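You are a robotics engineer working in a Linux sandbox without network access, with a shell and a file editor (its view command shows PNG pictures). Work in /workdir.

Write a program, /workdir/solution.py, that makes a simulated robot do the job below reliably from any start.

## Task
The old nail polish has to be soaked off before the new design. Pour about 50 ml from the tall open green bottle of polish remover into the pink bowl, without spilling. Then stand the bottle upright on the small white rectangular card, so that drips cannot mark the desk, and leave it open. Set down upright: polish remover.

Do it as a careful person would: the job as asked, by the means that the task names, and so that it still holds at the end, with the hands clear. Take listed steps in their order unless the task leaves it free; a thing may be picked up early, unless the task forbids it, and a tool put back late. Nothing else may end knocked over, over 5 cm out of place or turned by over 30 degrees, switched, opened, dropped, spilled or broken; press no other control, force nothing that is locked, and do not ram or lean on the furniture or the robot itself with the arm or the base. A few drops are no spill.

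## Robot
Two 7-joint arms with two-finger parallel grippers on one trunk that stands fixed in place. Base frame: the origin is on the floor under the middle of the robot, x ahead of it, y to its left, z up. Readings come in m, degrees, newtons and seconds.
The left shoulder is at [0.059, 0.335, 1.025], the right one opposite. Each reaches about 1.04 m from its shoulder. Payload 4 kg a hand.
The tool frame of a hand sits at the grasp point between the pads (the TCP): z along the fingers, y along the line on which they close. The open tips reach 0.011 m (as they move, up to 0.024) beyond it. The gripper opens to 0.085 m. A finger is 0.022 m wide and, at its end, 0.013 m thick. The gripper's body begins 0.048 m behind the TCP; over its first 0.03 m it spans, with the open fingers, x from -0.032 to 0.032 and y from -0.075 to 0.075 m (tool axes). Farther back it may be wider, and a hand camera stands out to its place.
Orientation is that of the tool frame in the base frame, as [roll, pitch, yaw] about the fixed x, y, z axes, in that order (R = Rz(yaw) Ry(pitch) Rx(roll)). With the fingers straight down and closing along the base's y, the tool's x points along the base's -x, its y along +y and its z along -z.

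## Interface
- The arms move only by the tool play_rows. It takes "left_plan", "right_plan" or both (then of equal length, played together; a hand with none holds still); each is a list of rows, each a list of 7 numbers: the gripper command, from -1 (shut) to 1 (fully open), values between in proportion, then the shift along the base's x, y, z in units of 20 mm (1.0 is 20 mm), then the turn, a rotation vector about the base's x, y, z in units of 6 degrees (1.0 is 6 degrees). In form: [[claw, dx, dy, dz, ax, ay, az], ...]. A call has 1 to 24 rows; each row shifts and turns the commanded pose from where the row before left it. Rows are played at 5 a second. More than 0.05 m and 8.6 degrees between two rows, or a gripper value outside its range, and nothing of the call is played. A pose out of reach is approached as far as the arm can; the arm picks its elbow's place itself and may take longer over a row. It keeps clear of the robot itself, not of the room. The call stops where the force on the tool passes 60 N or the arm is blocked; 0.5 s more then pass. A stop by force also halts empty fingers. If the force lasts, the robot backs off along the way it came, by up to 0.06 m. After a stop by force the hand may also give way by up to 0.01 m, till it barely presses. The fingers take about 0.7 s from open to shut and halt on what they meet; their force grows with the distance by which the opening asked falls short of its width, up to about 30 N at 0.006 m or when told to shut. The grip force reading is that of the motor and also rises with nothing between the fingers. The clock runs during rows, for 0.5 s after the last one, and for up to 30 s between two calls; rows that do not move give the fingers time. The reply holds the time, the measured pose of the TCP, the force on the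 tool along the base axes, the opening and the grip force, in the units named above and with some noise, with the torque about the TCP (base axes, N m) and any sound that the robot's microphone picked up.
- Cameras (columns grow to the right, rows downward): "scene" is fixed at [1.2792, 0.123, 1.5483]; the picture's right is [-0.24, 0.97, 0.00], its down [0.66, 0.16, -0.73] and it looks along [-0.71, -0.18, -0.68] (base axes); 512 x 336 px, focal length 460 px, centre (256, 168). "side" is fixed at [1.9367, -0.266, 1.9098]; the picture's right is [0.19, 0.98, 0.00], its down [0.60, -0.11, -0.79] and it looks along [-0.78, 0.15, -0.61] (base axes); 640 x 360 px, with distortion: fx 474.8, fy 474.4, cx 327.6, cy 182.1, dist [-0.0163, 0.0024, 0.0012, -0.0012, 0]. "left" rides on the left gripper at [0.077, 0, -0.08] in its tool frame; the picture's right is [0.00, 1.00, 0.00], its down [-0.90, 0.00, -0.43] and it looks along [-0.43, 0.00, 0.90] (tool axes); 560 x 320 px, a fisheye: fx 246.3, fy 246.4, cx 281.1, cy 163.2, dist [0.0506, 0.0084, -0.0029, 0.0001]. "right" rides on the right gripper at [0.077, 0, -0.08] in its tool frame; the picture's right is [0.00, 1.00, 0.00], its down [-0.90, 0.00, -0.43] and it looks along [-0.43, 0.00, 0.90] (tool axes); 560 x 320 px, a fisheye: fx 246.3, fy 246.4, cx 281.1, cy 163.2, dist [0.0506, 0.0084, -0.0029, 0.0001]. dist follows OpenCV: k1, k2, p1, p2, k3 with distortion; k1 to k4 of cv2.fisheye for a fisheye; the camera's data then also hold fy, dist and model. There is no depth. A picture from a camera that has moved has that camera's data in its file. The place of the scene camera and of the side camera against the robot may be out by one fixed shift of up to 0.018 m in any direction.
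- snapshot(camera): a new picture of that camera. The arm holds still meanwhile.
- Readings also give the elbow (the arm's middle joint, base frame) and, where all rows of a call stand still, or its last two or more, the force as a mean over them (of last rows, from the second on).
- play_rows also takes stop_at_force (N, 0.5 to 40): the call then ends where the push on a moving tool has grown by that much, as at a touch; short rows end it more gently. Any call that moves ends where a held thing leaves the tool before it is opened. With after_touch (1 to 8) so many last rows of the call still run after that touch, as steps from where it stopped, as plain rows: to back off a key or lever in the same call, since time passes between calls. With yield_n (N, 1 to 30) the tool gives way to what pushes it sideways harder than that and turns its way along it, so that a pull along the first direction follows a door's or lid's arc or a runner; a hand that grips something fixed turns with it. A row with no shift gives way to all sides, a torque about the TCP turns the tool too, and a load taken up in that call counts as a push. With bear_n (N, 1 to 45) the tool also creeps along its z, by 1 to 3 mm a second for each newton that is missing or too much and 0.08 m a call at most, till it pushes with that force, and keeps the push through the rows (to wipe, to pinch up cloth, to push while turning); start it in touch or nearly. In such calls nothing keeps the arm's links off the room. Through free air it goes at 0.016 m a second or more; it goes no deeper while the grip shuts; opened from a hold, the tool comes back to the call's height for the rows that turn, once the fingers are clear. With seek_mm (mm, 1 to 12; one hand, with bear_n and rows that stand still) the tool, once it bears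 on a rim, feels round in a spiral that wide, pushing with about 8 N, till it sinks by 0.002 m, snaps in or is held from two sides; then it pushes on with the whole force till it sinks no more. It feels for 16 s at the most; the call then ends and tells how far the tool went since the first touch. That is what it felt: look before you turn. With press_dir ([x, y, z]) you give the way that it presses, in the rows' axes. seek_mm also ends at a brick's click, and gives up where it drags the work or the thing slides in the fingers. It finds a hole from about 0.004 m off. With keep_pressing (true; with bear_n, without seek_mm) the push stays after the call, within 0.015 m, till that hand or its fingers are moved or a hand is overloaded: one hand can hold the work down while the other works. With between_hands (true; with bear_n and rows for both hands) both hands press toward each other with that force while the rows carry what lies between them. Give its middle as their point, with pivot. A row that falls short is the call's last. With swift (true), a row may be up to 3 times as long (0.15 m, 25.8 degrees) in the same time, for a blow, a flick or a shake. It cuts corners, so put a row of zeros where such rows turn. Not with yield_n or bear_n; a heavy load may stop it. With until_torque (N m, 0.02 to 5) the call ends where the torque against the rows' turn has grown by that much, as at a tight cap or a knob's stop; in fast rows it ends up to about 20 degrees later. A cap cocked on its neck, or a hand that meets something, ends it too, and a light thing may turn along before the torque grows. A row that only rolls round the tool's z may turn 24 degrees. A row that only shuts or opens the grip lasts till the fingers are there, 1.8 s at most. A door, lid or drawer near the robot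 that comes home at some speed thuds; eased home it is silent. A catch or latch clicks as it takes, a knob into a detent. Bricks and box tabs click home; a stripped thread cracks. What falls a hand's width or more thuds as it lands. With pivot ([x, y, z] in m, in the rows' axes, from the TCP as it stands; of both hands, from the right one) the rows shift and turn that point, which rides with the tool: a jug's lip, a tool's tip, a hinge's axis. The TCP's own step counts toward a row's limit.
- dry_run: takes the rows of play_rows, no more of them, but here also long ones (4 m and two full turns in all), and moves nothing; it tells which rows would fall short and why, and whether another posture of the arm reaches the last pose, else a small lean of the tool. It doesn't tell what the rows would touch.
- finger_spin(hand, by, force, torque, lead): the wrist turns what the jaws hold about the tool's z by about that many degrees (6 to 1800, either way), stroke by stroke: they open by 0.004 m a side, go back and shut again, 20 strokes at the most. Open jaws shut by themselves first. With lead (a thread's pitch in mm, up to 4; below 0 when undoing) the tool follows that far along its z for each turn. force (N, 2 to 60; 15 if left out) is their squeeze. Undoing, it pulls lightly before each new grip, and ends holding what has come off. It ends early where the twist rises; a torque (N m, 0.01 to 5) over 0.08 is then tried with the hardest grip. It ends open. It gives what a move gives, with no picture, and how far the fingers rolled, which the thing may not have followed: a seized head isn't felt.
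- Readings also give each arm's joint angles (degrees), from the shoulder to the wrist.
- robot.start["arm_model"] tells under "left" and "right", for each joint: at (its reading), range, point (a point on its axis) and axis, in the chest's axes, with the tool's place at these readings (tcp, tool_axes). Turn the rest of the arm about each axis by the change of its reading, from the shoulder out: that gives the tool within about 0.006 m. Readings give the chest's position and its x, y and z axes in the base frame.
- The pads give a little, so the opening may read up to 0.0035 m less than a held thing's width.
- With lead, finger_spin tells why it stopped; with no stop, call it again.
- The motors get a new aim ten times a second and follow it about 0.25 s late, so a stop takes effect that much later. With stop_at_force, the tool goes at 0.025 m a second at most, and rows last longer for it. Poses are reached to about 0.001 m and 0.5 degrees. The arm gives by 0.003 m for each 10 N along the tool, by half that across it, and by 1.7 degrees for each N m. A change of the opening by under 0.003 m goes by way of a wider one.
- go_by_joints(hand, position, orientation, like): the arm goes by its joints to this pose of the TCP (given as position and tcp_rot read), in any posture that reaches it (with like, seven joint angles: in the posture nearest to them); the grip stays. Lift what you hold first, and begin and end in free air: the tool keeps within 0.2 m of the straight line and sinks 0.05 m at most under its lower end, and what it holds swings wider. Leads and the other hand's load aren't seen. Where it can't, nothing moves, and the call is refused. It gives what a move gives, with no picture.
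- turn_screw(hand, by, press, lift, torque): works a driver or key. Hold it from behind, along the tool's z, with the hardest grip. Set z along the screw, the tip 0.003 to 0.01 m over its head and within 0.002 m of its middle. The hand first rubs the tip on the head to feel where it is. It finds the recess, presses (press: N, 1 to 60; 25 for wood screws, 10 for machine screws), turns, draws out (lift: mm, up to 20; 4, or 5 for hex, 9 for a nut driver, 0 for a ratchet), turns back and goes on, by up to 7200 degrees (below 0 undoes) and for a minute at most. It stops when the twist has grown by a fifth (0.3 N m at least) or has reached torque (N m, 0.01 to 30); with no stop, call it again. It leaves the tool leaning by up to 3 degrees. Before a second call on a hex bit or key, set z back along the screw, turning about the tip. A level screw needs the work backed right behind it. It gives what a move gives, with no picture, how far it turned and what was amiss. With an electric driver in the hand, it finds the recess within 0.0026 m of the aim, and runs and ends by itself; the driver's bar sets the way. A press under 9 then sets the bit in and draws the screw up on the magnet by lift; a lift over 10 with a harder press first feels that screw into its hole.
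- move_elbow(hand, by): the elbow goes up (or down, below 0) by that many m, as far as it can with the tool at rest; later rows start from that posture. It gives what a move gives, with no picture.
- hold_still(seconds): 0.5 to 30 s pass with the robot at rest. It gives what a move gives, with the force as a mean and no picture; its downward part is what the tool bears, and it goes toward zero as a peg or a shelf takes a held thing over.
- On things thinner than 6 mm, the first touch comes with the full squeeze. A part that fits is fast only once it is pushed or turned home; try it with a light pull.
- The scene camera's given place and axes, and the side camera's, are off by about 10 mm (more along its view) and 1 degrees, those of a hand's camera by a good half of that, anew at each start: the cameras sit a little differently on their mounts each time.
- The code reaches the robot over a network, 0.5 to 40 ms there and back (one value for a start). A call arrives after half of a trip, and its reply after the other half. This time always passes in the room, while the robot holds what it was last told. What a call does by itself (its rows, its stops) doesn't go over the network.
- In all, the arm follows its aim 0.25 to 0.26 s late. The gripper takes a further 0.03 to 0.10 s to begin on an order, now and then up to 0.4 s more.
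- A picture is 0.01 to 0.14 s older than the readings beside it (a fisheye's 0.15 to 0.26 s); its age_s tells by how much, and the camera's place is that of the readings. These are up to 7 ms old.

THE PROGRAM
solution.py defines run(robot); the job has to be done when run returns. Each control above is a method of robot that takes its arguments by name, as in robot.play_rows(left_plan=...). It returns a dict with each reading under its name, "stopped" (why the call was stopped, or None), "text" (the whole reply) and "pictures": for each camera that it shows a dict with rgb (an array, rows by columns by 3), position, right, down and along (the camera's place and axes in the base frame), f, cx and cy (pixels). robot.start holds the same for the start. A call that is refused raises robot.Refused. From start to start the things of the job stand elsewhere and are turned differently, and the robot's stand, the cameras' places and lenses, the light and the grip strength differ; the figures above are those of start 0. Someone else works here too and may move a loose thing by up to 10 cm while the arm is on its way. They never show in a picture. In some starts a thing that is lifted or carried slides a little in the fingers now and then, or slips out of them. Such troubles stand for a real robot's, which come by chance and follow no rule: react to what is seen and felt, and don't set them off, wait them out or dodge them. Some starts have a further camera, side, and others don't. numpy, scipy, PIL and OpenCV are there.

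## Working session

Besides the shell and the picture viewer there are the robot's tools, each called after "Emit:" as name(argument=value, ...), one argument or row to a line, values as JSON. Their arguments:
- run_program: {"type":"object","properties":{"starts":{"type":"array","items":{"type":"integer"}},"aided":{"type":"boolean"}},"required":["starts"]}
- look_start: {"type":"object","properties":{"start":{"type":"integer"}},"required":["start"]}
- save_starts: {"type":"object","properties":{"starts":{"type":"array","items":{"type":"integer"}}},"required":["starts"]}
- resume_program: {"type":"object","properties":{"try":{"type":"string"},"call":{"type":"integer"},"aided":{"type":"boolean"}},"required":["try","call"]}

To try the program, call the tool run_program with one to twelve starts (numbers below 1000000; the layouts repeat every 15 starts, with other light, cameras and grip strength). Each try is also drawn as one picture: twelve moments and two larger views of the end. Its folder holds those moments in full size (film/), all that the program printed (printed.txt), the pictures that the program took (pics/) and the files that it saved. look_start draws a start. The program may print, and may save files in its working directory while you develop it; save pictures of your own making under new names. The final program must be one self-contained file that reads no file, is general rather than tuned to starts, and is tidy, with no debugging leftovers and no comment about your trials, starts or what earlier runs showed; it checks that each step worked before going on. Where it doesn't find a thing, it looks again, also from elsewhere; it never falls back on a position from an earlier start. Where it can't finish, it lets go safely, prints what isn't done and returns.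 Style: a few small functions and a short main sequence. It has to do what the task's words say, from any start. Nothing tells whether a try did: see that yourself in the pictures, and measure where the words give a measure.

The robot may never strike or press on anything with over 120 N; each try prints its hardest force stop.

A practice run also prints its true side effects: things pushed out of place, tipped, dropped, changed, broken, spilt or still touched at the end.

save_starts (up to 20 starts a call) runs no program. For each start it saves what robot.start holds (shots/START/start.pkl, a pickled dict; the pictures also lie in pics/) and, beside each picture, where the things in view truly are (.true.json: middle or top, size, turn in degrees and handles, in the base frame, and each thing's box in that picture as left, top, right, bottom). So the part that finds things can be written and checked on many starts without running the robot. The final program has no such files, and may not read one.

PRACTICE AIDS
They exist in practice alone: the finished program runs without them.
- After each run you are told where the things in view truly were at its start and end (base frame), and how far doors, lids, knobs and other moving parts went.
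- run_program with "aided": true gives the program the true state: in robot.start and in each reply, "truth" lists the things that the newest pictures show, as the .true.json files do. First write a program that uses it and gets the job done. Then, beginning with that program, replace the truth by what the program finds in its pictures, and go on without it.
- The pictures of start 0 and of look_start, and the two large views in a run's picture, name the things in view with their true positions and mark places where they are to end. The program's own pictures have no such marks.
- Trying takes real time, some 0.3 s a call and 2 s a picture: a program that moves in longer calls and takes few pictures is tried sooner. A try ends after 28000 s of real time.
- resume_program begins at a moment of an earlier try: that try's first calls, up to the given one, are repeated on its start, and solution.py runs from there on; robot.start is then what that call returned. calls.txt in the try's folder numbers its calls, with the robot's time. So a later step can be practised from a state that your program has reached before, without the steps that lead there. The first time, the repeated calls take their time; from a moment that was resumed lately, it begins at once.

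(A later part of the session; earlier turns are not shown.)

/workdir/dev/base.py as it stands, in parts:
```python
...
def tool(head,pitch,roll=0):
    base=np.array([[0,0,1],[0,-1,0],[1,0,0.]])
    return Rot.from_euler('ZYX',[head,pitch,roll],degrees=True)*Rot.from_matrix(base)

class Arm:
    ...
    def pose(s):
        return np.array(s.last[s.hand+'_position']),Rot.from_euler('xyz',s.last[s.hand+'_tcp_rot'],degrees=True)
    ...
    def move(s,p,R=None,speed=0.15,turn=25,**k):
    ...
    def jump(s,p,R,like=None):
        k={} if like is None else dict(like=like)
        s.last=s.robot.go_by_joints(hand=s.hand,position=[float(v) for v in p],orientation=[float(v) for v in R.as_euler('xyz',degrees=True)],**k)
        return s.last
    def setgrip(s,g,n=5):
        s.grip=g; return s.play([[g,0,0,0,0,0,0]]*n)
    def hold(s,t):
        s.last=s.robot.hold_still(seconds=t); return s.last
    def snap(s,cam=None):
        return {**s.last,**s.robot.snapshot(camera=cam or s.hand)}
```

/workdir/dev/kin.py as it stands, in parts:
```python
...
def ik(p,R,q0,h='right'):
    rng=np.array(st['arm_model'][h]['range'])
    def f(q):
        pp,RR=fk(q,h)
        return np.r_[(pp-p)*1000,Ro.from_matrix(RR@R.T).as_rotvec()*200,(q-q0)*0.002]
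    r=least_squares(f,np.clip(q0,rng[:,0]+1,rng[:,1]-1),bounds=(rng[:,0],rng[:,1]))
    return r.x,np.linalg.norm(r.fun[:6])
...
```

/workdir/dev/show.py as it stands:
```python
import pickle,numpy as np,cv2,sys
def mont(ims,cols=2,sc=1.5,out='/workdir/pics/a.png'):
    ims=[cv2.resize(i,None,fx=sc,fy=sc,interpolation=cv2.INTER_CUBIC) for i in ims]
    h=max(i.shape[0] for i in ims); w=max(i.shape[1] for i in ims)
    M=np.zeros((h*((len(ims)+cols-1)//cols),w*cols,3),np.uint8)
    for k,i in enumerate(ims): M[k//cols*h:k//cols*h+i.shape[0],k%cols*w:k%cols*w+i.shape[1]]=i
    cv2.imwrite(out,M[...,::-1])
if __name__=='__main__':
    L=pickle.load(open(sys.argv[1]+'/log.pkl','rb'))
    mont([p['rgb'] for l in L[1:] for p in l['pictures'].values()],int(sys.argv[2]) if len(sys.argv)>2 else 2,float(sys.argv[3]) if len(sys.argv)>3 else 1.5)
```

View /workdir/pics/a.png

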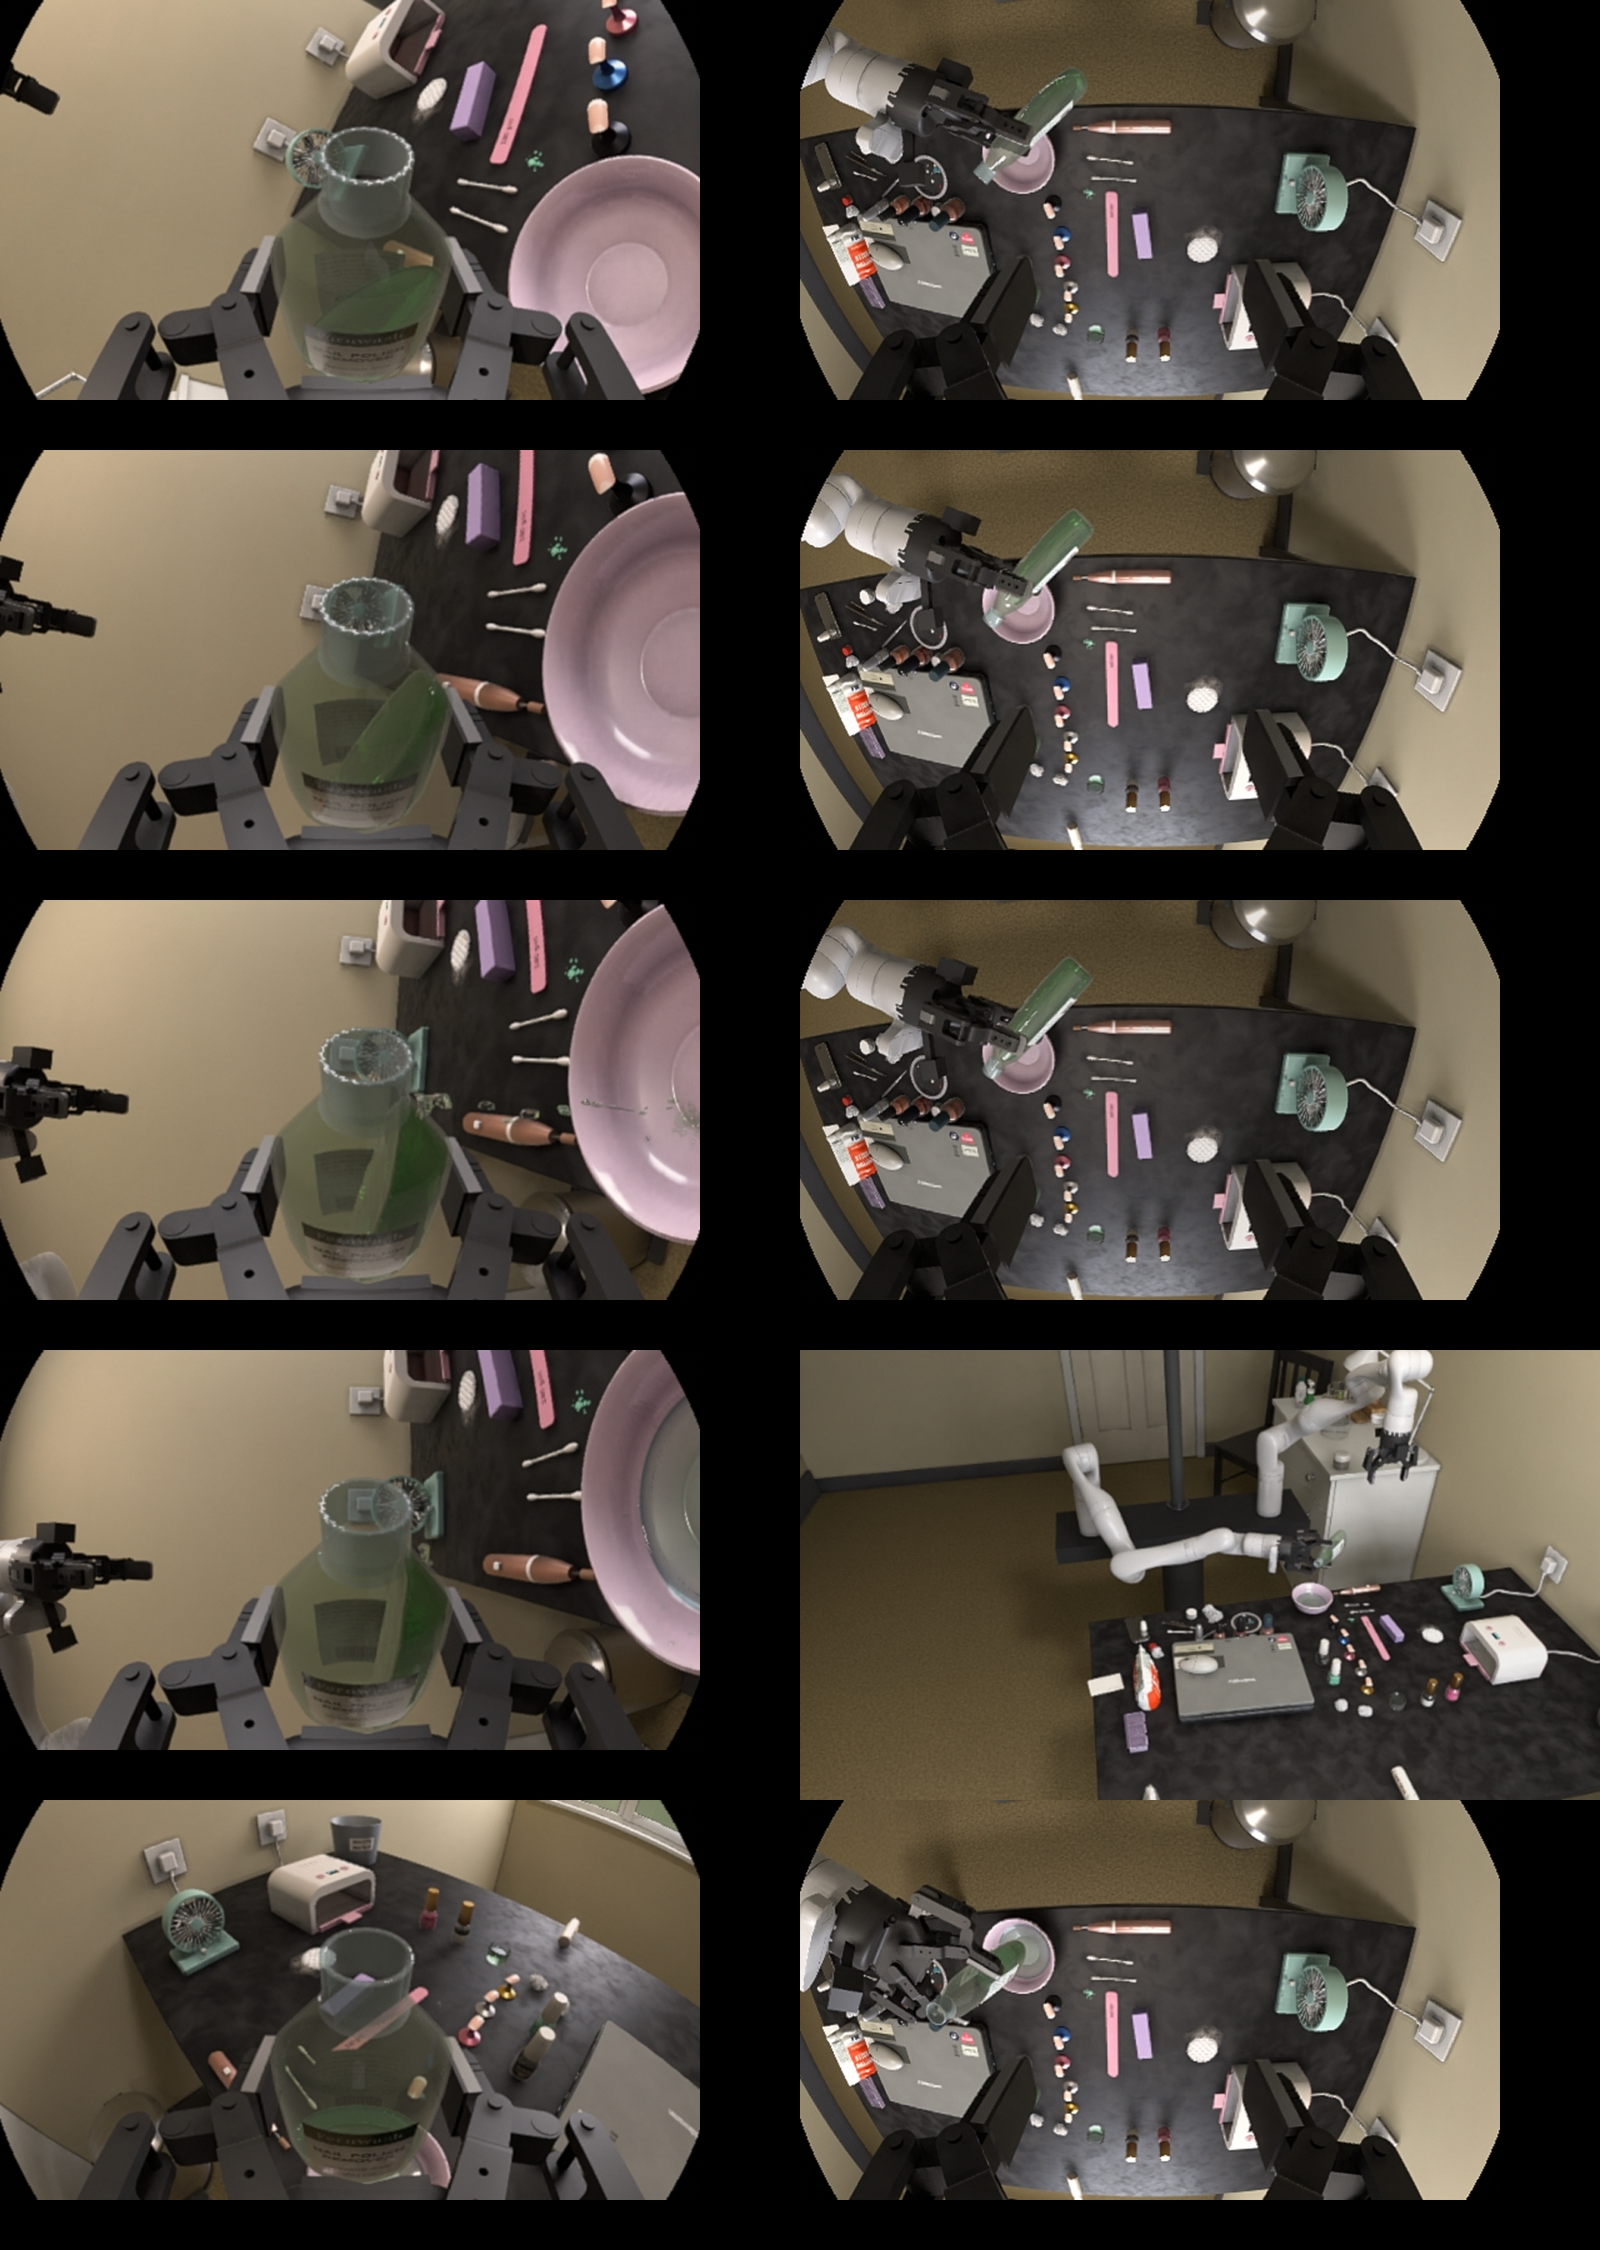

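```bash
cd /workdir/dev; cat > e4.py <<'E'
def truth(r,n): return next((t for t in r['truth'] if t['name'].startswith(n)),None)
def run(robot):
    a=Arm(robot); l=Arm(robot,'left'); log=[robot.start]
    def shot(tag):
        r=a.snap(); r['tag']=tag; log.append(r); print(tag,r['time'],r['right_position'],r['right_joint angles'],r['right_elbow'],r['right_contact_force'])
    b=truth(robot.start,'polish remover b'); bowl=truth(robot.start,'soaking'); card=truth(robot.start,'colour')
    l.move((0.42,0.58,1.1),speed=.3); print(l.last['left_position'],l.last['left_joint angles'],l.last['left_elbow'])
    p,_=a.pose()
    a.jump((.52,-.25,1.03),tool(0,25),like=[10,10,0,125,0,-25,-90]); shot('v1')
    a.move((.66,-.48,1.03),tool(45,30),speed=.3,turn=40); shot('v2')
    a.move((.66,-.25,1.03),tool(0,30),speed=.3,turn=40); shot('v2b')
    a.move((.68,-.05,1.03),tool(-35,30),speed=.3,turn=40); shot('v3')
    a.move((.56,.15,1.0),tool(35,25,40),speed=.3,turn=40); shot('v4')
    b=truth(log[-2],'polish remover b') or b
    head=(b['yaw']+45)%90-45; P=20
    g=np.array([*b['centre'][:2],0.85])
    for dh in (-35,35):
        R=tool(dh,25); f=tool(dh,0).apply([0,0,1])
        a.move(g-0.12*f+[0,0,.13],R,speed=.3,turn=40); shot('c%d'%dh)
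    R=tool(head,P); f=R.apply([0,0,1])
    a.move(g-0.16*f+[0,0,.07],R,speed=.3,turn=40); shot('p16')
    b=truth(log[-1],'polish remover b') or b
    if np.linalg.norm(g[:2]-b['centre'][:2])>.003: print('MOVED',b)
    else:
        a.move(g-0.08*f,R); shot('p08')
        b=truth(log[-1],'polish remover b') or b
        if np.linalg.norm(g[:2]-b['centre'][:2])>.003: print('MOVED',b)
        else:
            a.move(g-.004*f,R,speed=.08); shot('p0')
            a.setgrip(-1,8); print('gap',a.last['right_finger_gap'],a.last['right_gripper_force'])
            a.move(g-.004*f+[0,0,.12],R,speed=.1); shot('lift'); print(truth(log[-1],'polish remover b'))
            r=a.hold(30); print('W',r['right_mean force'],r['right_finger_gap'])
    pickle.dump(log,open('log.pkl','wb'))
E
cat base.py e4.py > ../solution.py
```

```text
(no output)
```

Emit:
run_program(
  starts=[2,5,8,11],
  aided=true,
)

```text
start 2: the program crashed; ended at 0 s after 1 calls; force stops 0; side effects: none; picture: runs/006_start2/film.png
truly, at the start (base frame, m): polish remover bottle middle [0.681, -0.326, 0.832], turned 102.0 degrees; soaking bowl middle [0.68, 0.28, 0.773], turned 163.0 degrees; colour test card middle [0.929, -0.301, 0.75], turned -91.0 degrees; top coat brush cap middle [0.728, -0.207, 0.79], turned 170.0 degrees; mobile phone middle [0.695, -0.225, 0.756], turned -172.0 degrees; top coat bottle middle [0.728, -0.207, 0.78], turned 170.0 degrees; cotton wad middle [0.668, 0.0, 0.757]; remover cap middle [0.66, -0.06, 0.759], turned -90.0 degrees; dotting tool middle [0.702, -0.092, 0.753], turned 65.0 degrees; used cotton swab middle [0.724, -0.104, 0.753], turned 75.0 degrees; red glitter pot lid middle [0.779, -0.188, 0.763], turned -90.0 degrees; clear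 palette dish middle [0.732, 0.089, 0.756], turned 161.0 degrees
truly, at the end (base frame, m): polish remover bottle middle [0.681, -0.326, 0.832], turned 102.0 degrees; soaking bowl middle [0.68, 0.28, 0.773], turned 163.0 degrees; colour test card middle [0.929, -0.301, 0.75], turned -91.0 degrees; top coat brush cap middle [0.728, -0.207, 0.79], turned 170.0 degrees; mobile phone middle [0.695, -0.225, 0.756], turned -172.0 degrees; top coat bottle middle [0.728, -0.207, 0.78], turned 170.0 degrees; cotton wad middle [0.668, 0.0, 0.757]; remover cap middle [0.66, -0.06, 0.759], turned -90.0 degrees; dotting tool middle [0.702, -0.092, 0.753], turned 65.0 degrees; used cotton swab middle [0.724, -0.104, 0.753], turned 75.0 degrees; red glitter pot lid middle [0.779, -0.188, 0.763], turned -90.0 degrees; clear palette dish middle [0.732, 0.089, 0.756], turned 161.0 degrees
Traceback (most recent call last):
  File "solution.py", line 43, in run
    l.move((0.42,0.58,1.1),speed=.3); print(l.last['left_position'],l.last['left_joint angles'],l.last['left_elbow'])
    ~~~~~~^^^^^^^^^^^^^^^^^^^^^^^^^^
  File "solution.py", line 24, in move
    s.play(rows[i:i+24],**k)
    ~~~~~~^^^^^^^^^^^^^^^^^^
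  File "solution.py", line 15, in play
    s.last=s.robot.play_rows(**{s.hand+'_plan':[[float(v) for v in r] for r in rows]},**k)
           ~~~~~~~~~~~~~~~~~^^^^^^^^^^^^^^^^^^^^^^^^^^^^^^^^^^^^^^^^^^^^^^^^^^^^^^^^^^^^^^
Refused: row 6 steps farther than a row can; nothing moved

start 5: the program crashed; ended at 0 s after 1 calls; force stops 0; side effects: none; picture: runs/006_start5/film.png
truly, at the start (base frame, m): polish remover bottle middle [0.814, -0.136, 0.832], turned -94.0 degrees; soaking bowl middle [0.74, 0.3, 0.773], turned -90.0 degrees; colour test card middle [0.854, -0.316, 0.75], turned -90.0 degrees
truly, at the end (base frame, m): polish remover bottle middle [0.814, -0.136, 0.832], turned -94.0 degrees; soaking bowl middle [0.74, 0.3, 0.773], turned -90.0 degrees; colour test card middle [0.854, -0.316, 0.75], turned -90.0 degrees
Traceback (most recent call last):
  File "solution.py", line 43, in run
    l.move((0.42,0.58,1.1),speed=.3); print(l.last['left_position'],l.last['left_joint angles'],l.last['left_elbow'])
    ~~~~~~^^^^^^^^^^^^^^^^^^^^^^^^^^
  File "solution.py", line 24, in move
    s.play(rows[i:i+24],**k)
    ~~~~~~^^^^^^^^^^^^^^^^^^
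  File "solution.py", line 15, in play
    s.last=s.robot.play_rows(**{s.hand+'_plan':[[float(v) for v in r] for r in rows]},**k)
           ~~~~~~~~~~~~~~~~~^^^^^^^^^^^^^^^^^^^^^^^^^^^^^^^^^^^^^^^^^^^^^^^^^^^^^^^^^^^^^^
Refused: row 6 steps farther than a row can; nothing moved

start 8: the program crashed; ended at 0 s after 1 calls; force stops 0; side effects: none; picture: runs/006_start8/film.png
truly, at the start (base frame, m): polish remover bottle middle [0.895, -0.328, 0.832], turned -147.0 degrees; soaking bowl middle [0.682, 0.284, 0.773], turned 91.0 degrees; colour test card middle [0.707, -0.329, 0.75], turned 94.0 degrees; cotton wad middle [0.668, 0.0, 0.757]; remover cap middle [0.66, -0.06, 0.759], turned -90.0 degrees; red polish brush cap middle [0.787, 0.057, 0.796], turned -165.0 degrees; clear palette dish middle [0.732, 0.089, 0.756], turned 161.0 degrees; coral polish brush cap middle [0.785, -0.002, 0.791], turned 180.0 degrees; base coat brush cap middle [0.795, 0.133, 0.794], turned -174.0 degrees; dotting tool middle [0.702, -0.092, 0.753], turned 65.0 degrees; white polish brush cap middle [0.789, -0.06, 0.792], turned 180.0 degrees
truly, at the end (base frame, m): polish remover bottle middle [0.895, -0.328, 0.832], turned -147.0 degrees; soaking bowl middle [0.682, 0.284, 0.773], turned 91.0 degrees; colour test card middle [0.707, -0.329, 0.75], turned 94.0 degrees; cotton wad middle [0.668, 0.0, 0.757]; remover cap middle [0.66, -0.06, 0.759], turned -90.0 degrees; red polish brush cap middle [0.787, 0.057, 0.796], turned -165.0 degrees; clear palette dish middle [0.732, 0.089, 0.756], turned 161.0 degrees; coral polish brush cap middle [0.785, -0.002, 0.791], turned 180.0 degrees; base coat brush cap middle [0.795, 0.133, 0.794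], turned -174.0 degrees; dotting tool middle [0.702, -0.092, 0.753], turned 65.0 degrees; white polish brush cap middle [0.789, -0.06, 0.792], turned 180.0 degrees
Traceback (most recent call last):
  File "solution.py", line 43, in run
    l.move((0.42,0.58,1.1),speed=.3); print(l.last['left_position'],l.last['left_joint angles'],l.last['left_elbow'])
    ~~~~~~^^^^^^^^^^^^^^^^^^^^^^^^^^
  File "solution.py", line 24, in move
    s.play(rows[i:i+24],**k)
    ~~~~~~^^^^^^^^^^^^^^^^^^
  File "solution.py", line 15, in play
    s.last=s.robot.play_rows(**{s.hand+'_plan':[[float(v) for v in r] for r in rows]},**k)
           ~~~~~~~~~~~~~~~~~^^^^^^^^^^^^^^^^^^^^^^^^^^^^^^^^^^^^^^^^^^^^^^^^^^^^^^^^^^^^^^
Refused: row 6 steps farther than a row can; nothing moved

start 11: the program crashed; ended at 0 s after 1 calls; force stops 0; side effects: none; picture: runs/006_start11/film.png
truly, at the start (base frame, m): polish remover bottle middle [0.782, -0.348, 0.832], turned 9.0 degrees; soaking bowl middle [0.656, 0.188, 0.773], turned -92.0 degrees; colour test card middle [0.617, -0.362, 0.75], turned -18.0 degrees; top coat brush cap middle [0.678, -0.257, 0.79], turned 170.0 degrees; mobile phone middle [0.645, -0.275, 0.756], turned -172.0 degrees; top coat bottle middle [0.678, -0.257, 0.78], turned 170.0 degrees; dotting tool middle [0.652, -0.142, 0.753], turned 65.0 degrees; remover cap middle [0.61, -0.11, 0.759], turned -90.0 degrees; red glitter pot lid middle [0.729, -0.238, 0.763], turned -90.0 degrees; cotton ball middle [0.754, -0.23, 0.764]; white polish brush cap middle [0.738, -0.11, 0.792], turned 180.0 degrees; cotton wad middle [0.618, -0.05, 0.757]; white polish bottle middle [0.738, -0.11, 0.775], turned 180.0 degrees; liner brush middle [0.696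, -0.067, 0.753], turned 120.0 degrees; coral polish brush cap middle [0.735, -0.052, 0.791], turned 180.0 degrees
truly, at the end (base frame, m): polish remover bottle middle [0.782, -0.348, 0.832], turned 9.0 degrees; soaking bowl middle [0.656, 0.188, 0.773], turned -92.0 degrees; colour test card middle [0.617, -0.362, 0.75], turned -18.0 degrees; top coat brush cap middle [0.678, -0.257, 0.79], turned 170.0 degrees; mobile phone middle [0.645, -0.275, 0.756], turned -172.0 degrees; top coat bottle middle [0.678, -0.257, 0.78], turned 170.0 degrees; dotting tool middle [0.652, -0.142, 0.753], turned 65.0 degrees; remover cap middle [0.61, -0.11, 0.759], turned -90.0 degrees; red glitter pot lid middle [0.729, -0.238, 0.763], turned -90.0 degrees; cotton ball middle [0.754, -0.23, 0.764]; white polish brush cap middle [0.738, -0.11, 0.792], turned 180.0 degrees; cotton wad middle [0.618, -0.05, 0.757]; white polish bottle middle [0.738, -0.11, 0.775], turned 180.0 degrees; liner brush middle [0.696, -0.067, 0.753], turned 120.0 degrees; coral polish brush cap middle [0.735, -0.052, 0.791], turned 180.0 degrees
Traceback (most recent call last):
  File "solution.py", line 43, in run
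    l.move((0.42,0.58,1.1),speed=.3); print(l.last['left_position'],l.last['left_joint angles'],l.last['left_elbow'])
    ~~~~~~^^^^^^^^^^^^^^^^^^^^^^^^^^
  File "solution.py", line 24, in move
    s.play(rows[i:i+24],**k)
    ~~~~~~^^^^^^^^^^^^^^^^^^
  File "solution.py", line 15, in play
    s.last=s.robot.play_rows(**{s.hand+'_plan':[[float(v) for v in r] for r in rows]},**k)
           ~~~~~~~~~~~~~~~~~^^^^^^^^^^^^^^^^^^^^^^^^^^^^^^^^^^^^^^^^^^^^^^^^^^^^^^^^^^^^^^
Refused: row 6 steps farther than a row can; nothing moved
```

```bash
cd /workdir/dev; sed -i 's/speed=.3/speed=.22/g' e4.py; cat base.py e4.py > ../solution.py
```

```text
(no output)
```

Emit:
run_program(
  starts=[2,5,8,11],
  aided=true,
)

```text
start 2: the program ran to its end; ended at 78 s after 25 calls; force stops 0; side effects: none; picture: runs/007_start2/film.png
truly, at the start (base frame, m): polish remover bottle middle [0.681, -0.326, 0.832], turned 102.0 degrees; soaking bowl middle [0.68, 0.28, 0.773], turned 163.0 degrees; colour test card middle [0.929, -0.301, 0.75], turned -91.0 degrees; top coat brush cap middle [0.728, -0.207, 0.79], turned 170.0 degrees; mobile phone middle [0.695, -0.225, 0.756], turned -172.0 degrees; top coat bottle middle [0.728, -0.207, 0.78], turned 170.0 degrees; cotton wad middle [0.668, 0.0, 0.757]; remover cap middle [0.66, -0.06, 0.759], turned -90.0 degrees; dotting tool middle [0.702, -0.092, 0.753], turned 65.0 degrees; used cotton swab middle [0.724, -0.104, 0.753], turned 75.0 degrees; red glitter pot lid middle [0.779, -0.188, 0.763], turned -90.0 degrees; clear palette dish middle [0.732, 0.089, 0.756], turned 161.0 degrees
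truly, at the end (base frame, m): polish remover bottle middle [0.684, -0.328, 0.832], turned 101.0 degrees; soaking bowl middle [0.68, 0.28, 0.773], turned 163.0 degrees; colour test card middle [0.929, -0.301, 0.75], turned -91.0 degrees; top coat brush cap middle [0.728, -0.207, 0.79], turned 170.0 degrees; top coat bottle middle [0.728, -0.207, 0.78], turned 170.0 degrees; mobile phone middle [0.695, -0.225, 0.756], turned -172.0 degrees; red glitter pot lid middle [0.779, -0.188, 0.763], turned -90.0 degrees; cotton ball middle [0.804, -0.18, 0.764]; toothpick middle [0.68, -0.109, 0.751], turned 62.0 degrees; dotting tool middle [0.702, -0.092, 0.753], turned 65.0 degrees; used cotton swab middle [0.724, -0.104, 0.753], turned 75.0 degrees; cotton ball bag middle [0.91, -0.223, 0.778]; white polish brush cap middle [0.788, -0.06, 0.792], turned 180.0 degrees; remover cap middle [0.66, -0.06, 0.759], turned -90.0 degrees; white polish bottle middle [0.788, -0.06, 0.775], turned 180.0 degrees; liner brush middle [0.746, -0.017, 0.753], turned 120.0 degrees
truly, parts that move: dial turns from 0 (shut) to 355 (open) degrees: 0 at the start, 0 to 0 on the way, 0 at the end; laptop latch slides from 0 (shut) to 6 (open) mm: 0 at the start, 0 to 0 on the way, 0 at the end
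[0.4195, 0.5803, 1.0997] [-76.4, 43.6, -92.7, 74.5, 44.9, 103.0, 175.4] [0.1149, 0.6117, 1.3331]
v1 14.9 [0.52, -0.2499, 1.0297] [-95.1, -29.6, -91.0, 144.2, 25.8, -37.1, -46.7] [0.0651, -0.1182, 1.3867] [-0.1, 0.4, 0.8]
v2 17.7 [0.6344, -0.438, 1.03] [-175.4, -59.2, -94.5, 99.8, 69.3, -117.2, -61.0] [0.4235, -0.2902, 1.2323] [0.0, -1.0, -0.8]
v2b 20.6 [0.6588, -0.2487, 1.0279] [-116.0, -60.0, -81.6, 119.2, 61.0, -56.4, -101.2] [0.2104, 0.0052, 1.2295] [0.2, 0.6, -0.2]
v3 25.6 [0.6808, -0.0509, 1.0322] [-108.5, -59.1, -115.4, 66.8, 5.9, 51.4, -75.0] [0.1615, 0.019, 1.2373] [-0.3, -0.2, 0.1]
v4 28.7 [0.5607, 0.1495, 1.0012] [-107.4, -37.4, -141.6, 108.8, 11.2, -24.9, -72.4] [0.1243, -0.0792, 1.3579] [0.5, 0.1, -0.1]
c-35 32.2 [0.5823, -0.2564, 0.979] [-97.3, -60.0, -100.1, 117.3, -4.0, 8.0, -65.2] [0.0967, 0.0364, 1.2303] [0.3, 0.2, 0.9]
c35 35.9 [0.5823, -0.3946, 0.9809] [-175.3, -53.2, -107.1, 118.4, 75.6, -110.6, -40.7] [0.3999, -0.2898, 1.2733] [1.1, -0.2, -0.3]
p16 38.0 [0.5398, -0.3619, 0.9754] [-160.2, -60.8, -92.7, 145.1, 58.7, -117.2, -45.1] [0.4039, -0.1936, 1.2216] [-0.6, 0.1, 0.4]
p08 40.2 [0.6091, -0.3426, 0.8771] [-159.4, -68.1, -121.3, 137.3, 30.8, -103.2, -42.2] [0.4222, -0.1789, 1.1783] [0.1, -0.1, -0.1]
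p0 42.3 [0.6769, -0.3266, 0.8517] [-155.4, -69.9, -125.4, 125.4, 23.5, -89.7, -47.3] [0.4148, -0.1504, 1.1642] [-0.1, 0.0, 0.1]
gap 0.0672 35.9
STOPPED stopped in row 9 (right hand): the held thing left the tool; the commanded pose is now the measured one
lift 47.1 [0.6775, -0.3251, 0.9519] [-150.9, -55.3, -116.3, 126.2, 36.3, -80.8, -51.9] [0.3566, -0.1472, 1.2589] [0.3, -0.5, 0.0]
{'name': 'polish remover bottle', 'centre': [0.684, -0.328, 0.832], 'size': [0.074, 0.041, 0.165], 'yaw': 101.0, 'tilt': 0, 'foot_top_z': [0.75, 0.915]}
W [-0.02, -0.01, 0.02] 0.0

start 5: the program ran to its end; ended at 77 s after 25 calls; force stops 0; side effects: remover is still touched; picture: runs/007_start5/film.png
truly, at the start (base frame, m): polish remover bottle middle [0.814, -0.136, 0.832], turned -94.0 degrees; soaking bowl middle [0.74, 0.3, 0.773], turned -90.0 degrees; colour test card middle [0.854, -0.316, 0.75], turned -90.0 degrees
truly, at the end (base frame, m): polish remover bottle middle [0.816, -0.137, 0.951], turned -93.0 degrees; soaking bowl middle [0.74, 0.3, 0.773], turned -90.0 degrees; colour test card middle [0.854, -0.316, 0.75], turned -90.0 degrees; white polish brush cap middle [0.838, -0.06, 0.792], turned 180.0 degrees; top coat brush cap middle [0.778, -0.207, 0.79], turned 170.0 degrees; top coat bottle middle [0.778, -0.207, 0.78], turned 170.0 degrees; coral polish brush cap middle [0.835, -0.002, 0.791], turned 180.0 degrees; red glitter pot lid middle [0.829, -0.188, 0.763], turned -90.0 degrees; white polish bottle middle [0.838, -0.06, 0.775], turned 180.0 degrees; cotton ball middle [0.854, -0.18, 0.764]; used cotton swab middle [0.774, -0.104, 0.753], turned 75.0 degrees; dotting tool middle [0.752, -0.092, 0.753], turned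 65.0 degrees; computer mouse middle [0.948, -0.082, 0.8], turned -106.0 degrees; mobile phone middle [0.745, -0.225, 0.756], turned -172.0 degrees; coral polish bottle middle [0.835, -0.002, 0.776], turned 180.0 degrees; liner brush middle [0.796, -0.017, 0.753], turned 120.0 degrees
truly, parts that move: dial turns from 0 (shut) to 355 (open) degrees: 0 at the start, 0 to 0 on the way, 0 at the end; mouse wheel turns from 0 (shut) to 360 (open) degrees: 0 at the start, 0 to 0 on the way, 0 at the end
[0.4189, 0.579, 1.0999] [-76.5, 43.2, -92.4, 74.7, 44.4, 102.6, 175.5] [0.1116, 0.6071, 1.3371]
v1 14.3 [0.5201, -0.2499, 1.0296] [-95.4, -29.7, -91.0, 144.3, 26.3, -37.5, -47.3] [0.0669, -0.1141, 1.3878] [0.2, -0.3, 0.9]
v2 17.2 [0.6311, -0.438, 1.028] [-175.5, -58.8, -95.0, 100.5, 70.0, -116.9, -59.5] [0.4213, -0.2908, 1.2376] [0.1, 0.4, 0.8]
v2b 19.3 [0.6631, -0.2501, 1.0319] [-116.5, -58.9, -82.3, 118.2, 61.7, -55.6, -101.3] [0.2114, -0.0006, 1.2369] [-0.2, 0.5, 0.5]
v3 24.2 [0.6805, -0.0496, 1.0318] [-108.8, -58.7, -116.5, 66.6, 7.1, 51.7, -75.7] [0.1648, 0.0158, 1.238] [-0.6, -1.4, -0.5]
v4 27.3 [0.5581, 0.1506, 0.9999] [-105.8, -38.0, -139.8, 109.1, 11.2, -25.3, -73.7] [0.1169, -0.0745, 1.3531] [-0.1, 0.3, 0.4]
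c-35 31.2 [0.7177, -0.0682, 0.9777] [-110.4, -68.8, -111.4, 67.6, 2.3, 44.1, -78.0] [0.183, 0.0457, 1.1696] [0.3, 0.1, 0.2]
c35 34.8 [0.7135, -0.2022, 0.9805] [-155.1, -44.6, -130.4, 108.4, 60.2, -69.1, -53.3] [0.323, -0.1917, 1.3192] [0.0, -0.3, 0.0]
p16 37.1 [0.6646, -0.1263, 0.9754] [-106.8, -54.4, -115.1, 116.8, -2.8, -25.6, -50.1] [0.1449, 0.0056, 1.2661] [-0.1, -0.4, -0.7]
p08 39.2 [0.7402, -0.1317, 0.8771] [-118.2, -69.8, -121.5, 105.0, -7.6, -29.2, -54.4] [0.2353, 0.0297, 1.1645] [-1.0, 0.3, 0.4]
p0 41.5 [0.8089, -0.1342, 0.8504] [-125.9, -74.9, -123.1, 91.7, -7.2, -24.9, -54.9] [0.2878, 0.0111, 1.1295] [0.2, -0.7, 0.4]
gap 0.0672 42.0
lift 46.5 [0.8103, -0.1364, 0.9707] [-126.7, -58.9, -124.0, 92.2, 3.4, -17.2, -52.0] [0.2644, -0.0297, 1.2388] [0.0, -0.4, -1.9]
{'name': 'polish remover bottle', 'centre': [0.816, -0.137, 0.952], 'size': [0.074, 0.041, 0.165], 'yaw': -93.0, 'tilt': 0, 'foot_top_z': [0.869, 1.034]}
W [-0.02, -0.04, -1.36] 0.0672

start 8: the program ran to its end; ended at 78 s after 25 calls; force stops 0; side effects: remover is still touched; picture: runs/007_start8/film.png
truly, at the start (base frame, m): polish remover bottle middle [0.895, -0.328, 0.832], turned -147.0 degrees; soaking bowl middle [0.682, 0.284, 0.773], turned 91.0 degrees; colour test card middle [0.707, -0.329, 0.75], turned 94.0 degrees; cotton wad middle [0.668, 0.0, 0.757]; remover cap middle [0.66, -0.06, 0.759], turned -90.0 degrees; red polish brush cap middle [0.787, 0.057, 0.796], turned -165.0 degrees; clear palette dish middle [0.732, 0.089, 0.756], turned 161.0 degrees; coral polish brush cap middle [0.785, -0.002, 0.791], turned 180.0 degrees; base coat brush cap middle [0.795, 0.133, 0.794], turned -174.0 degrees; dotting tool middle [0.702, -0.092, 0.753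], turned 65.0 degrees; white polish brush cap middle [0.789, -0.06, 0.792], turned 180.0 degrees
truly, at the end (base frame, m): polish remover bottle middle [0.895, -0.329, 0.953], turned -148.0 degrees; soaking bowl middle [0.682, 0.284, 0.773], turned 91.0 degrees; colour test card middle [0.707, -0.329, 0.75], turned 94.0 degrees; cotton ball bag middle [0.91, -0.223, 0.778]; red rhinestone lid middle [1.021, -0.263, 0.765], turned to -0.0 degrees (shut 0.0, open 110.0); top coat brush cap middle [0.728, -0.206, 0.79], turned 170.0 degrees; cotton ball middle [0.804, -0.18, 0.764]; silver rhinestone lid middle [1.055, -0.263, 0.765], turned to -0.0 degrees (shut 0.0, open 110.0); red glitter pot lid middle [0.779, -0.188, 0.763], turned -90.0 degrees; rhinestone case middle [1.055, -0.26, 0.757], turned -90.0 degrees; red glitter pot middle [0.779, -0.188, 0.757], turned -90.0 degrees; blue rhinestone lid middle [1.089, -0.263, 0.765], turned to -0.0 degrees (shut 0.0, open 110.0); computer mouse middle [0.899, -0.082, 0.8], turned -106.0 degrees; mobile phone middle [0.695, -0.225, 0.756], turned -172.0 degrees; white polish brush cap middle [0.789, -0.06, 0.792], turned 180.0 degrees; white polish bottle middle [0.789, -0.06, 0.775], turned 180.0 degrees
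truly, parts that move: dial turns from 0 (shut) to 355 (open) degrees: 0 at the start, 0 to 0 on the way, 0 at the end; laptop latch slides from 0 (shut) to 6 (open) mm: 0 at the start, 0 to 0 on the way, 0 at the end; mouse wheel turns from 0 (shut) to 360 (open) degrees: 0 at the start, 0 to 0 on the way, 0 at the end; red rhinestone lid turns from 0 (shut) to 110 (open) degrees: -0 at the start, -0 to -0 on the way, -0 at the end; silver rhinestone lid turns from 0 (shut) to 110 (open) degrees: -0 at the start, -0 to -0 on the way, -0 at the end; blue rhinestone lid turns from 0 (shut) to 110 (open) degrees: -0 at the start, -0 to -0 on the way, -0 at the end
[0.4195, 0.58, 1.1001] [-76.5, 43.4, -92.6, 74.5, 44.7, 102.9, 175.4] [0.1183, 0.6093, 1.3327]
v1 14.9 [0.52, -0.25, 1.0302] [-95.0, -29.5, -91.0, 144.3, 25.6, -37.2, -46.6] [0.0663, -0.1152, 1.3883] [0.4, 0.1, 0.2]
v2 17.8 [0.6339, -0.4377, 1.0278] [-175.4, -59.5, -94.4, 99.9, 69.2, -117.3, -60.6] [0.4247, -0.2885, 1.2324] [-0.4, -0.1, -0.2]
v2b 20.0 [0.6604, -0.2495, 1.0317] [-116.1, -59.3, -81.8, 118.9, 61.2, -55.9, -101.3] [0.2105, 0.0073, 1.2343] [-0.5, 0.7, -0.3]
v3 24.5 [0.6796, -0.0499, 1.0308] [-108.2, -59.4, -114.8, 67.0, 4.9, 51.2, -74.1] [0.1588, 0.022, 1.2303] [-0.3, 0.1, 0.3]
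v4 27.7 [0.5595, 0.1489, 0.9993] [-107.9, -37.2, -142.4, 109.1, 10.2, -24.9, -71.3] [0.1241, -0.0794, 1.3561] [-0.2, 0.7, 0.3]
c-35 32.0 [0.798, -0.2589, 0.9804] [-127.6, -63.3, -115.5, 79.1, 5.2, 19.9, -69.6] [0.2804, -0.0199, 1.21] [1.4, -0.4, -0.9]
c35 35.8 [0.7966, -0.396, 0.9805] [-175.4, -64.0, -113.5, 79.8, 57.8, -92.3, -71.3] [0.4356, -0.2857, 1.2046] [-0.7, 0.2, 0.4]
p16 37.0 [0.7695, -0.4093, 0.9754] [-175.2, -66.1, -111.9, 88.7, 50.6, -98.9, -65.1] [0.4453, -0.2828, 1.1908] [0.6, 0.7, -1.0]
p08 39.2 [0.8318, -0.3702, 0.8764] [-174.2, -76.6, -118.4, 78.6, 42.2, -89.2, -65.2] [0.468, -0.2726, 1.1161] [1.2, 0.1, -0.2]
p0 41.5 [0.8917, -0.3294, 0.8513] [-172.7, -80.9, -120.4, 66.8, 38.5, -78.3, -69.2] [0.4731, -0.2615, 1.086] [-0.1, 0.0, -0.9]
gap 0.037 37.4
lift 47.1 [0.8914, -0.3308, 0.9713] [-171.4, -70.4, -115.7, 67.3, 46.9, -78.9, -78.4] [0.4524, -0.2575, 1.1621] [-0.1, 0.1, -2.3]
{'name': 'polish remover bottle', 'centre': [0.895, -0.329, 0.953], 'size': [0.074, 0.041, 0.165], 'yaw': -148.0, 'tilt': 1, 'foot_top_z': [0.87, 1.035]}
W [0.0, 0.03, -1.35] 0.037

start 11: the program ran to its end; ended at 82 s after 25 calls; force stops 0; side effects: none; picture: runs/007_start11/film.png
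truly, at the start (base frame, m): polish remover bottle middle [0.782, -0.348, 0.832], turned 9.0 degrees; soaking bowl middle [0.656, 0.188, 0.773], turned -92.0 degrees; colour test card middle [0.617, -0.362, 0.75], turned -18.0 degrees; top coat brush cap middle [0.678, -0.257, 0.79], turned 170.0 degrees; mobile phone middle [0.645, -0.275, 0.756], turned -172.0 degrees; top coat bottle middle [0.678, -0.257, 0.78], turned 170.0 degrees; dotting tool middle [0.652, -0.142, 0.753], turned 65.0 degrees; remover cap middle [0.61, -0.11, 0.759], turned -90.0 degrees; red glitter pot lid middle [0.729, -0.238, 0.763], turned -90.0 degrees; cotton ball middle [0.754, -0.23, 0.764]; white polish brush cap middle [0.738, -0.11, 0.792], turned 180.0 degrees; cotton wad middle [0.618, -0.05, 0.757]; white polish bottle middle [0.738, -0.11, 0.775], turned 180.0 degrees; liner brush middle [0.696, -0.067, 0.753], turned 120.0 degrees; coral polish brush cap middle [0.735, -0.052, 0.791], turned 180.0 degrees
truly, at the end (base frame, m): polish remover bottle middle [0.785, -0.35, 0.832], turned 11.0 degrees; soaking bowl middle [0.656, 0.188, 0.773], turned -92.0 degrees; colour test card middle [0.617, -0.362, 0.75], turned -18.0 degrees; top coat brush cap middle [0.678, -0.257, 0.79], turned 170.0 degrees; cotton ball bag middle [0.86, -0.273, 0.778]; top coat bottle middle [0.678, -0.257, 0.78], turned 170.0 degrees; red glitter pot lid middle [0.729, -0.238, 0.763], turned -90.0 degrees; cotton ball middle [0.754, -0.23, 0.764]; mouse wheel middle [0.841, -0.159, 0.801], turned to 0.0 degrees (shut 0.0, open 360.0); mobile phone middle [0.645, -0.275, 0.756], turned -172.0 degrees; red rhinestone lid middle [0.971, -0.313, 0.765], turned to -0.0 degrees (shut 0.0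, open 110.0); computer mouse middle [0.848, -0.132, 0.8], turned -106.0 degrees; white polish brush cap middle [0.738, -0.11, 0.792], turned 180.0 degrees; silver rhinestone lid middle [1.005, -0.313, 0.765], turned to -0.0 degrees (shut 0.0, open 110.0); used cotton swab middle [0.674, -0.154, 0.753], turned 75.0 degrees; white polish bottle middle [0.738, -0.11, 0.775], turned 180.0 degrees
truly, parts that move: fan rotor turns from 0 (shut) to 360 (open) degrees: -0 at the start, -0 to -0 on the way, -0 at the end; electric file switch slides from 0 (shut) to 9 (open) mm: 0 at the start, 0 to 0 on the way, 0 at the end; laptop latch slides from 0 (shut) to 6 (open) mm: 0 at the start, 0 to 0 on the way, 0 at the end; mouse wheel turns from 0 (shut) to 360 (open) degrees: 0 at the start, 0 to 0 on the way, 0 at the end; red rhinestone lid turns from 0 (shut) to 110 (open) degrees: -0 at the start, -0 to -0 on the way, -0 at the end; silver rhinestone lid turns from 0 (shut) to 110 (open) degrees: -0 at the start, -0 to -0 on the way, -0 at the end
[0.4202, 0.5806, 1.101] [-76.2, 43.7, -92.8, 74.1, 45.1, 103.3, 175.4] [0.1182, 0.6089, 1.3333]
v1 17.5 [0.52, -0.2501, 1.0305] [-95.1, -29.5, -90.7, 144.3, 26.4, -37.4, -47.0] [0.0665, -0.1161, 1.3876] [0.2, 1.0, -0.2]
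v2 20.6 [0.6349, -0.4384, 1.0299] [-175.5, -59.2, -94.6, 99.5, 69.4, -117.0, -60.7] [0.4198, -0.288, 1.2332] [0.8, -0.1, 0.2]
v2b 22.8 [0.6613, -0.2494, 1.0304] [-116.2, -60.0, -81.4, 118.6, 61.6, -56.2, -102.2] [0.2129, 0.002, 1.229] [0.2, 0.3, -0.6]
v3 27.6 [0.6795, -0.051, 1.03] [-107.8, -60.0, -113.7, 67.2, 3.8, 51.0, -73.7] [0.1615, 0.0222, 1.2305] [0.0, -0.3, 0.1]
v4 30.8 [0.5598, 0.1501, 0.9996] [-107.8, -37.3, -142.4, 108.9, 9.7, -25.1, -70.7] [0.1225, -0.0786, 1.3554] [-0.2, 0.0, 0.7]
c-35 35.5 [0.6846, -0.2784, 0.979] [-113.8, -59.6, -107.4, 103.2, -1.3, 8.3, -64.1] [0.1944, 0.0106, 1.2347] [0.5, -0.3, 0.3]
c35 39.0 [0.6821, -0.4166, 0.9809] [-175.4, -59.9, -108.4, 99.8, 64.2, -105.7, -57.4] [0.4239, -0.2869, 1.2309] [0.0, 0.1, 0.3]
p16 40.7 [0.6335, -0.3716, 0.9747] [-152.8, -55.6, -105.9, 132.5, 42.3, -90.0, -54.3] [0.3664, -0.1572, 1.2581] [-1.1, -0.2, -0.3]
p08 42.9 [0.7081, -0.3598, 0.8776] [-155.0, -69.9, -118.5, 120.2, 25.4, -84.9, -55.5] [0.4117, -0.1462, 1.1655] [0.7, -0.2, 0.1]
p0 46.0 [0.7782, -0.3501, 0.8517] [-155.3, -73.8, -121.2, 106.7, 22.1, -74.1, -59.1] [0.421, -0.1463, 1.1381] [-0.5, 0.6, -0.3]
gap 0.0371 21.0
lift 51.8 [0.7783, -0.3488, 0.9714] [-152.2, -59.4, -113.9, 106.9, 37.4, -67.5, -66.3] [0.3748, -0.1462, 1.2366] [0.1, 0.7, 0.0]
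{'name': 'polish remover bottle', 'centre': [0.785, -0.35, 0.832], 'size': [0.074, 0.041, 0.165], 'yaw': 11.0, 'tilt': 0, 'foot_top_z': [0.75, 0.915]}
W [-0.03, -0.01, 0.02] 0.0001
```

```bash
cd /workdir; python - <<'E'
import sys; sys.path.insert(0,'dev')
from show import *
ims=[]
for s in (2,5,8,11):
    L=pickle.load(open(f'runs/007_start{s}/log.pkl','rb'))
    ims.append([l['pictures']['right']['rgb'] for l in L[1:] if l['tag'] in('v2b','v4','c-35','p16','p08','p0')])
mont([i for k in range(6) for i in [ims[j][k] for j in range(4)]],4,0.85)
E
cd dev; python - <<'E'
from kin import *
for p,hd,pt in [((.62,-.25,1.03),0,25),((.66,-.25,1.03),0,30),((.6,-.3,1.05),0,25),((.7,-.48,1.0),40,25),((.7,-.05,1.0),-30,25)]:
    q,e=ik(np.array(p),tool(hd,pt),np.array([15,20,0,120,0,-25,0.])); print(p,q.round(),e)
E
```

```text
(0.62, -0.25, 1.03) [ 23.  17.   9. 131. -22. -34.  10.] 0.00013187631327779654
(0.66, -0.25, 1.03) [ 27.  19.  17. 121. -20. -19.   9.] 0.00019984021692859703
(0.6, -0.3, 1.05) [ 12.  11.   7. 134.  -9. -30.   4.] 5.719339961566723e-05
(0.7, -0.48, 1.0) [-22.  46.  27.  85.  90. -81. -55.] 0.00030159291096665676
(0.7, -0.05, 1.0) [ 34.  51. -25.  74. -90. -79.  61.] 0.00034361119376237584
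```

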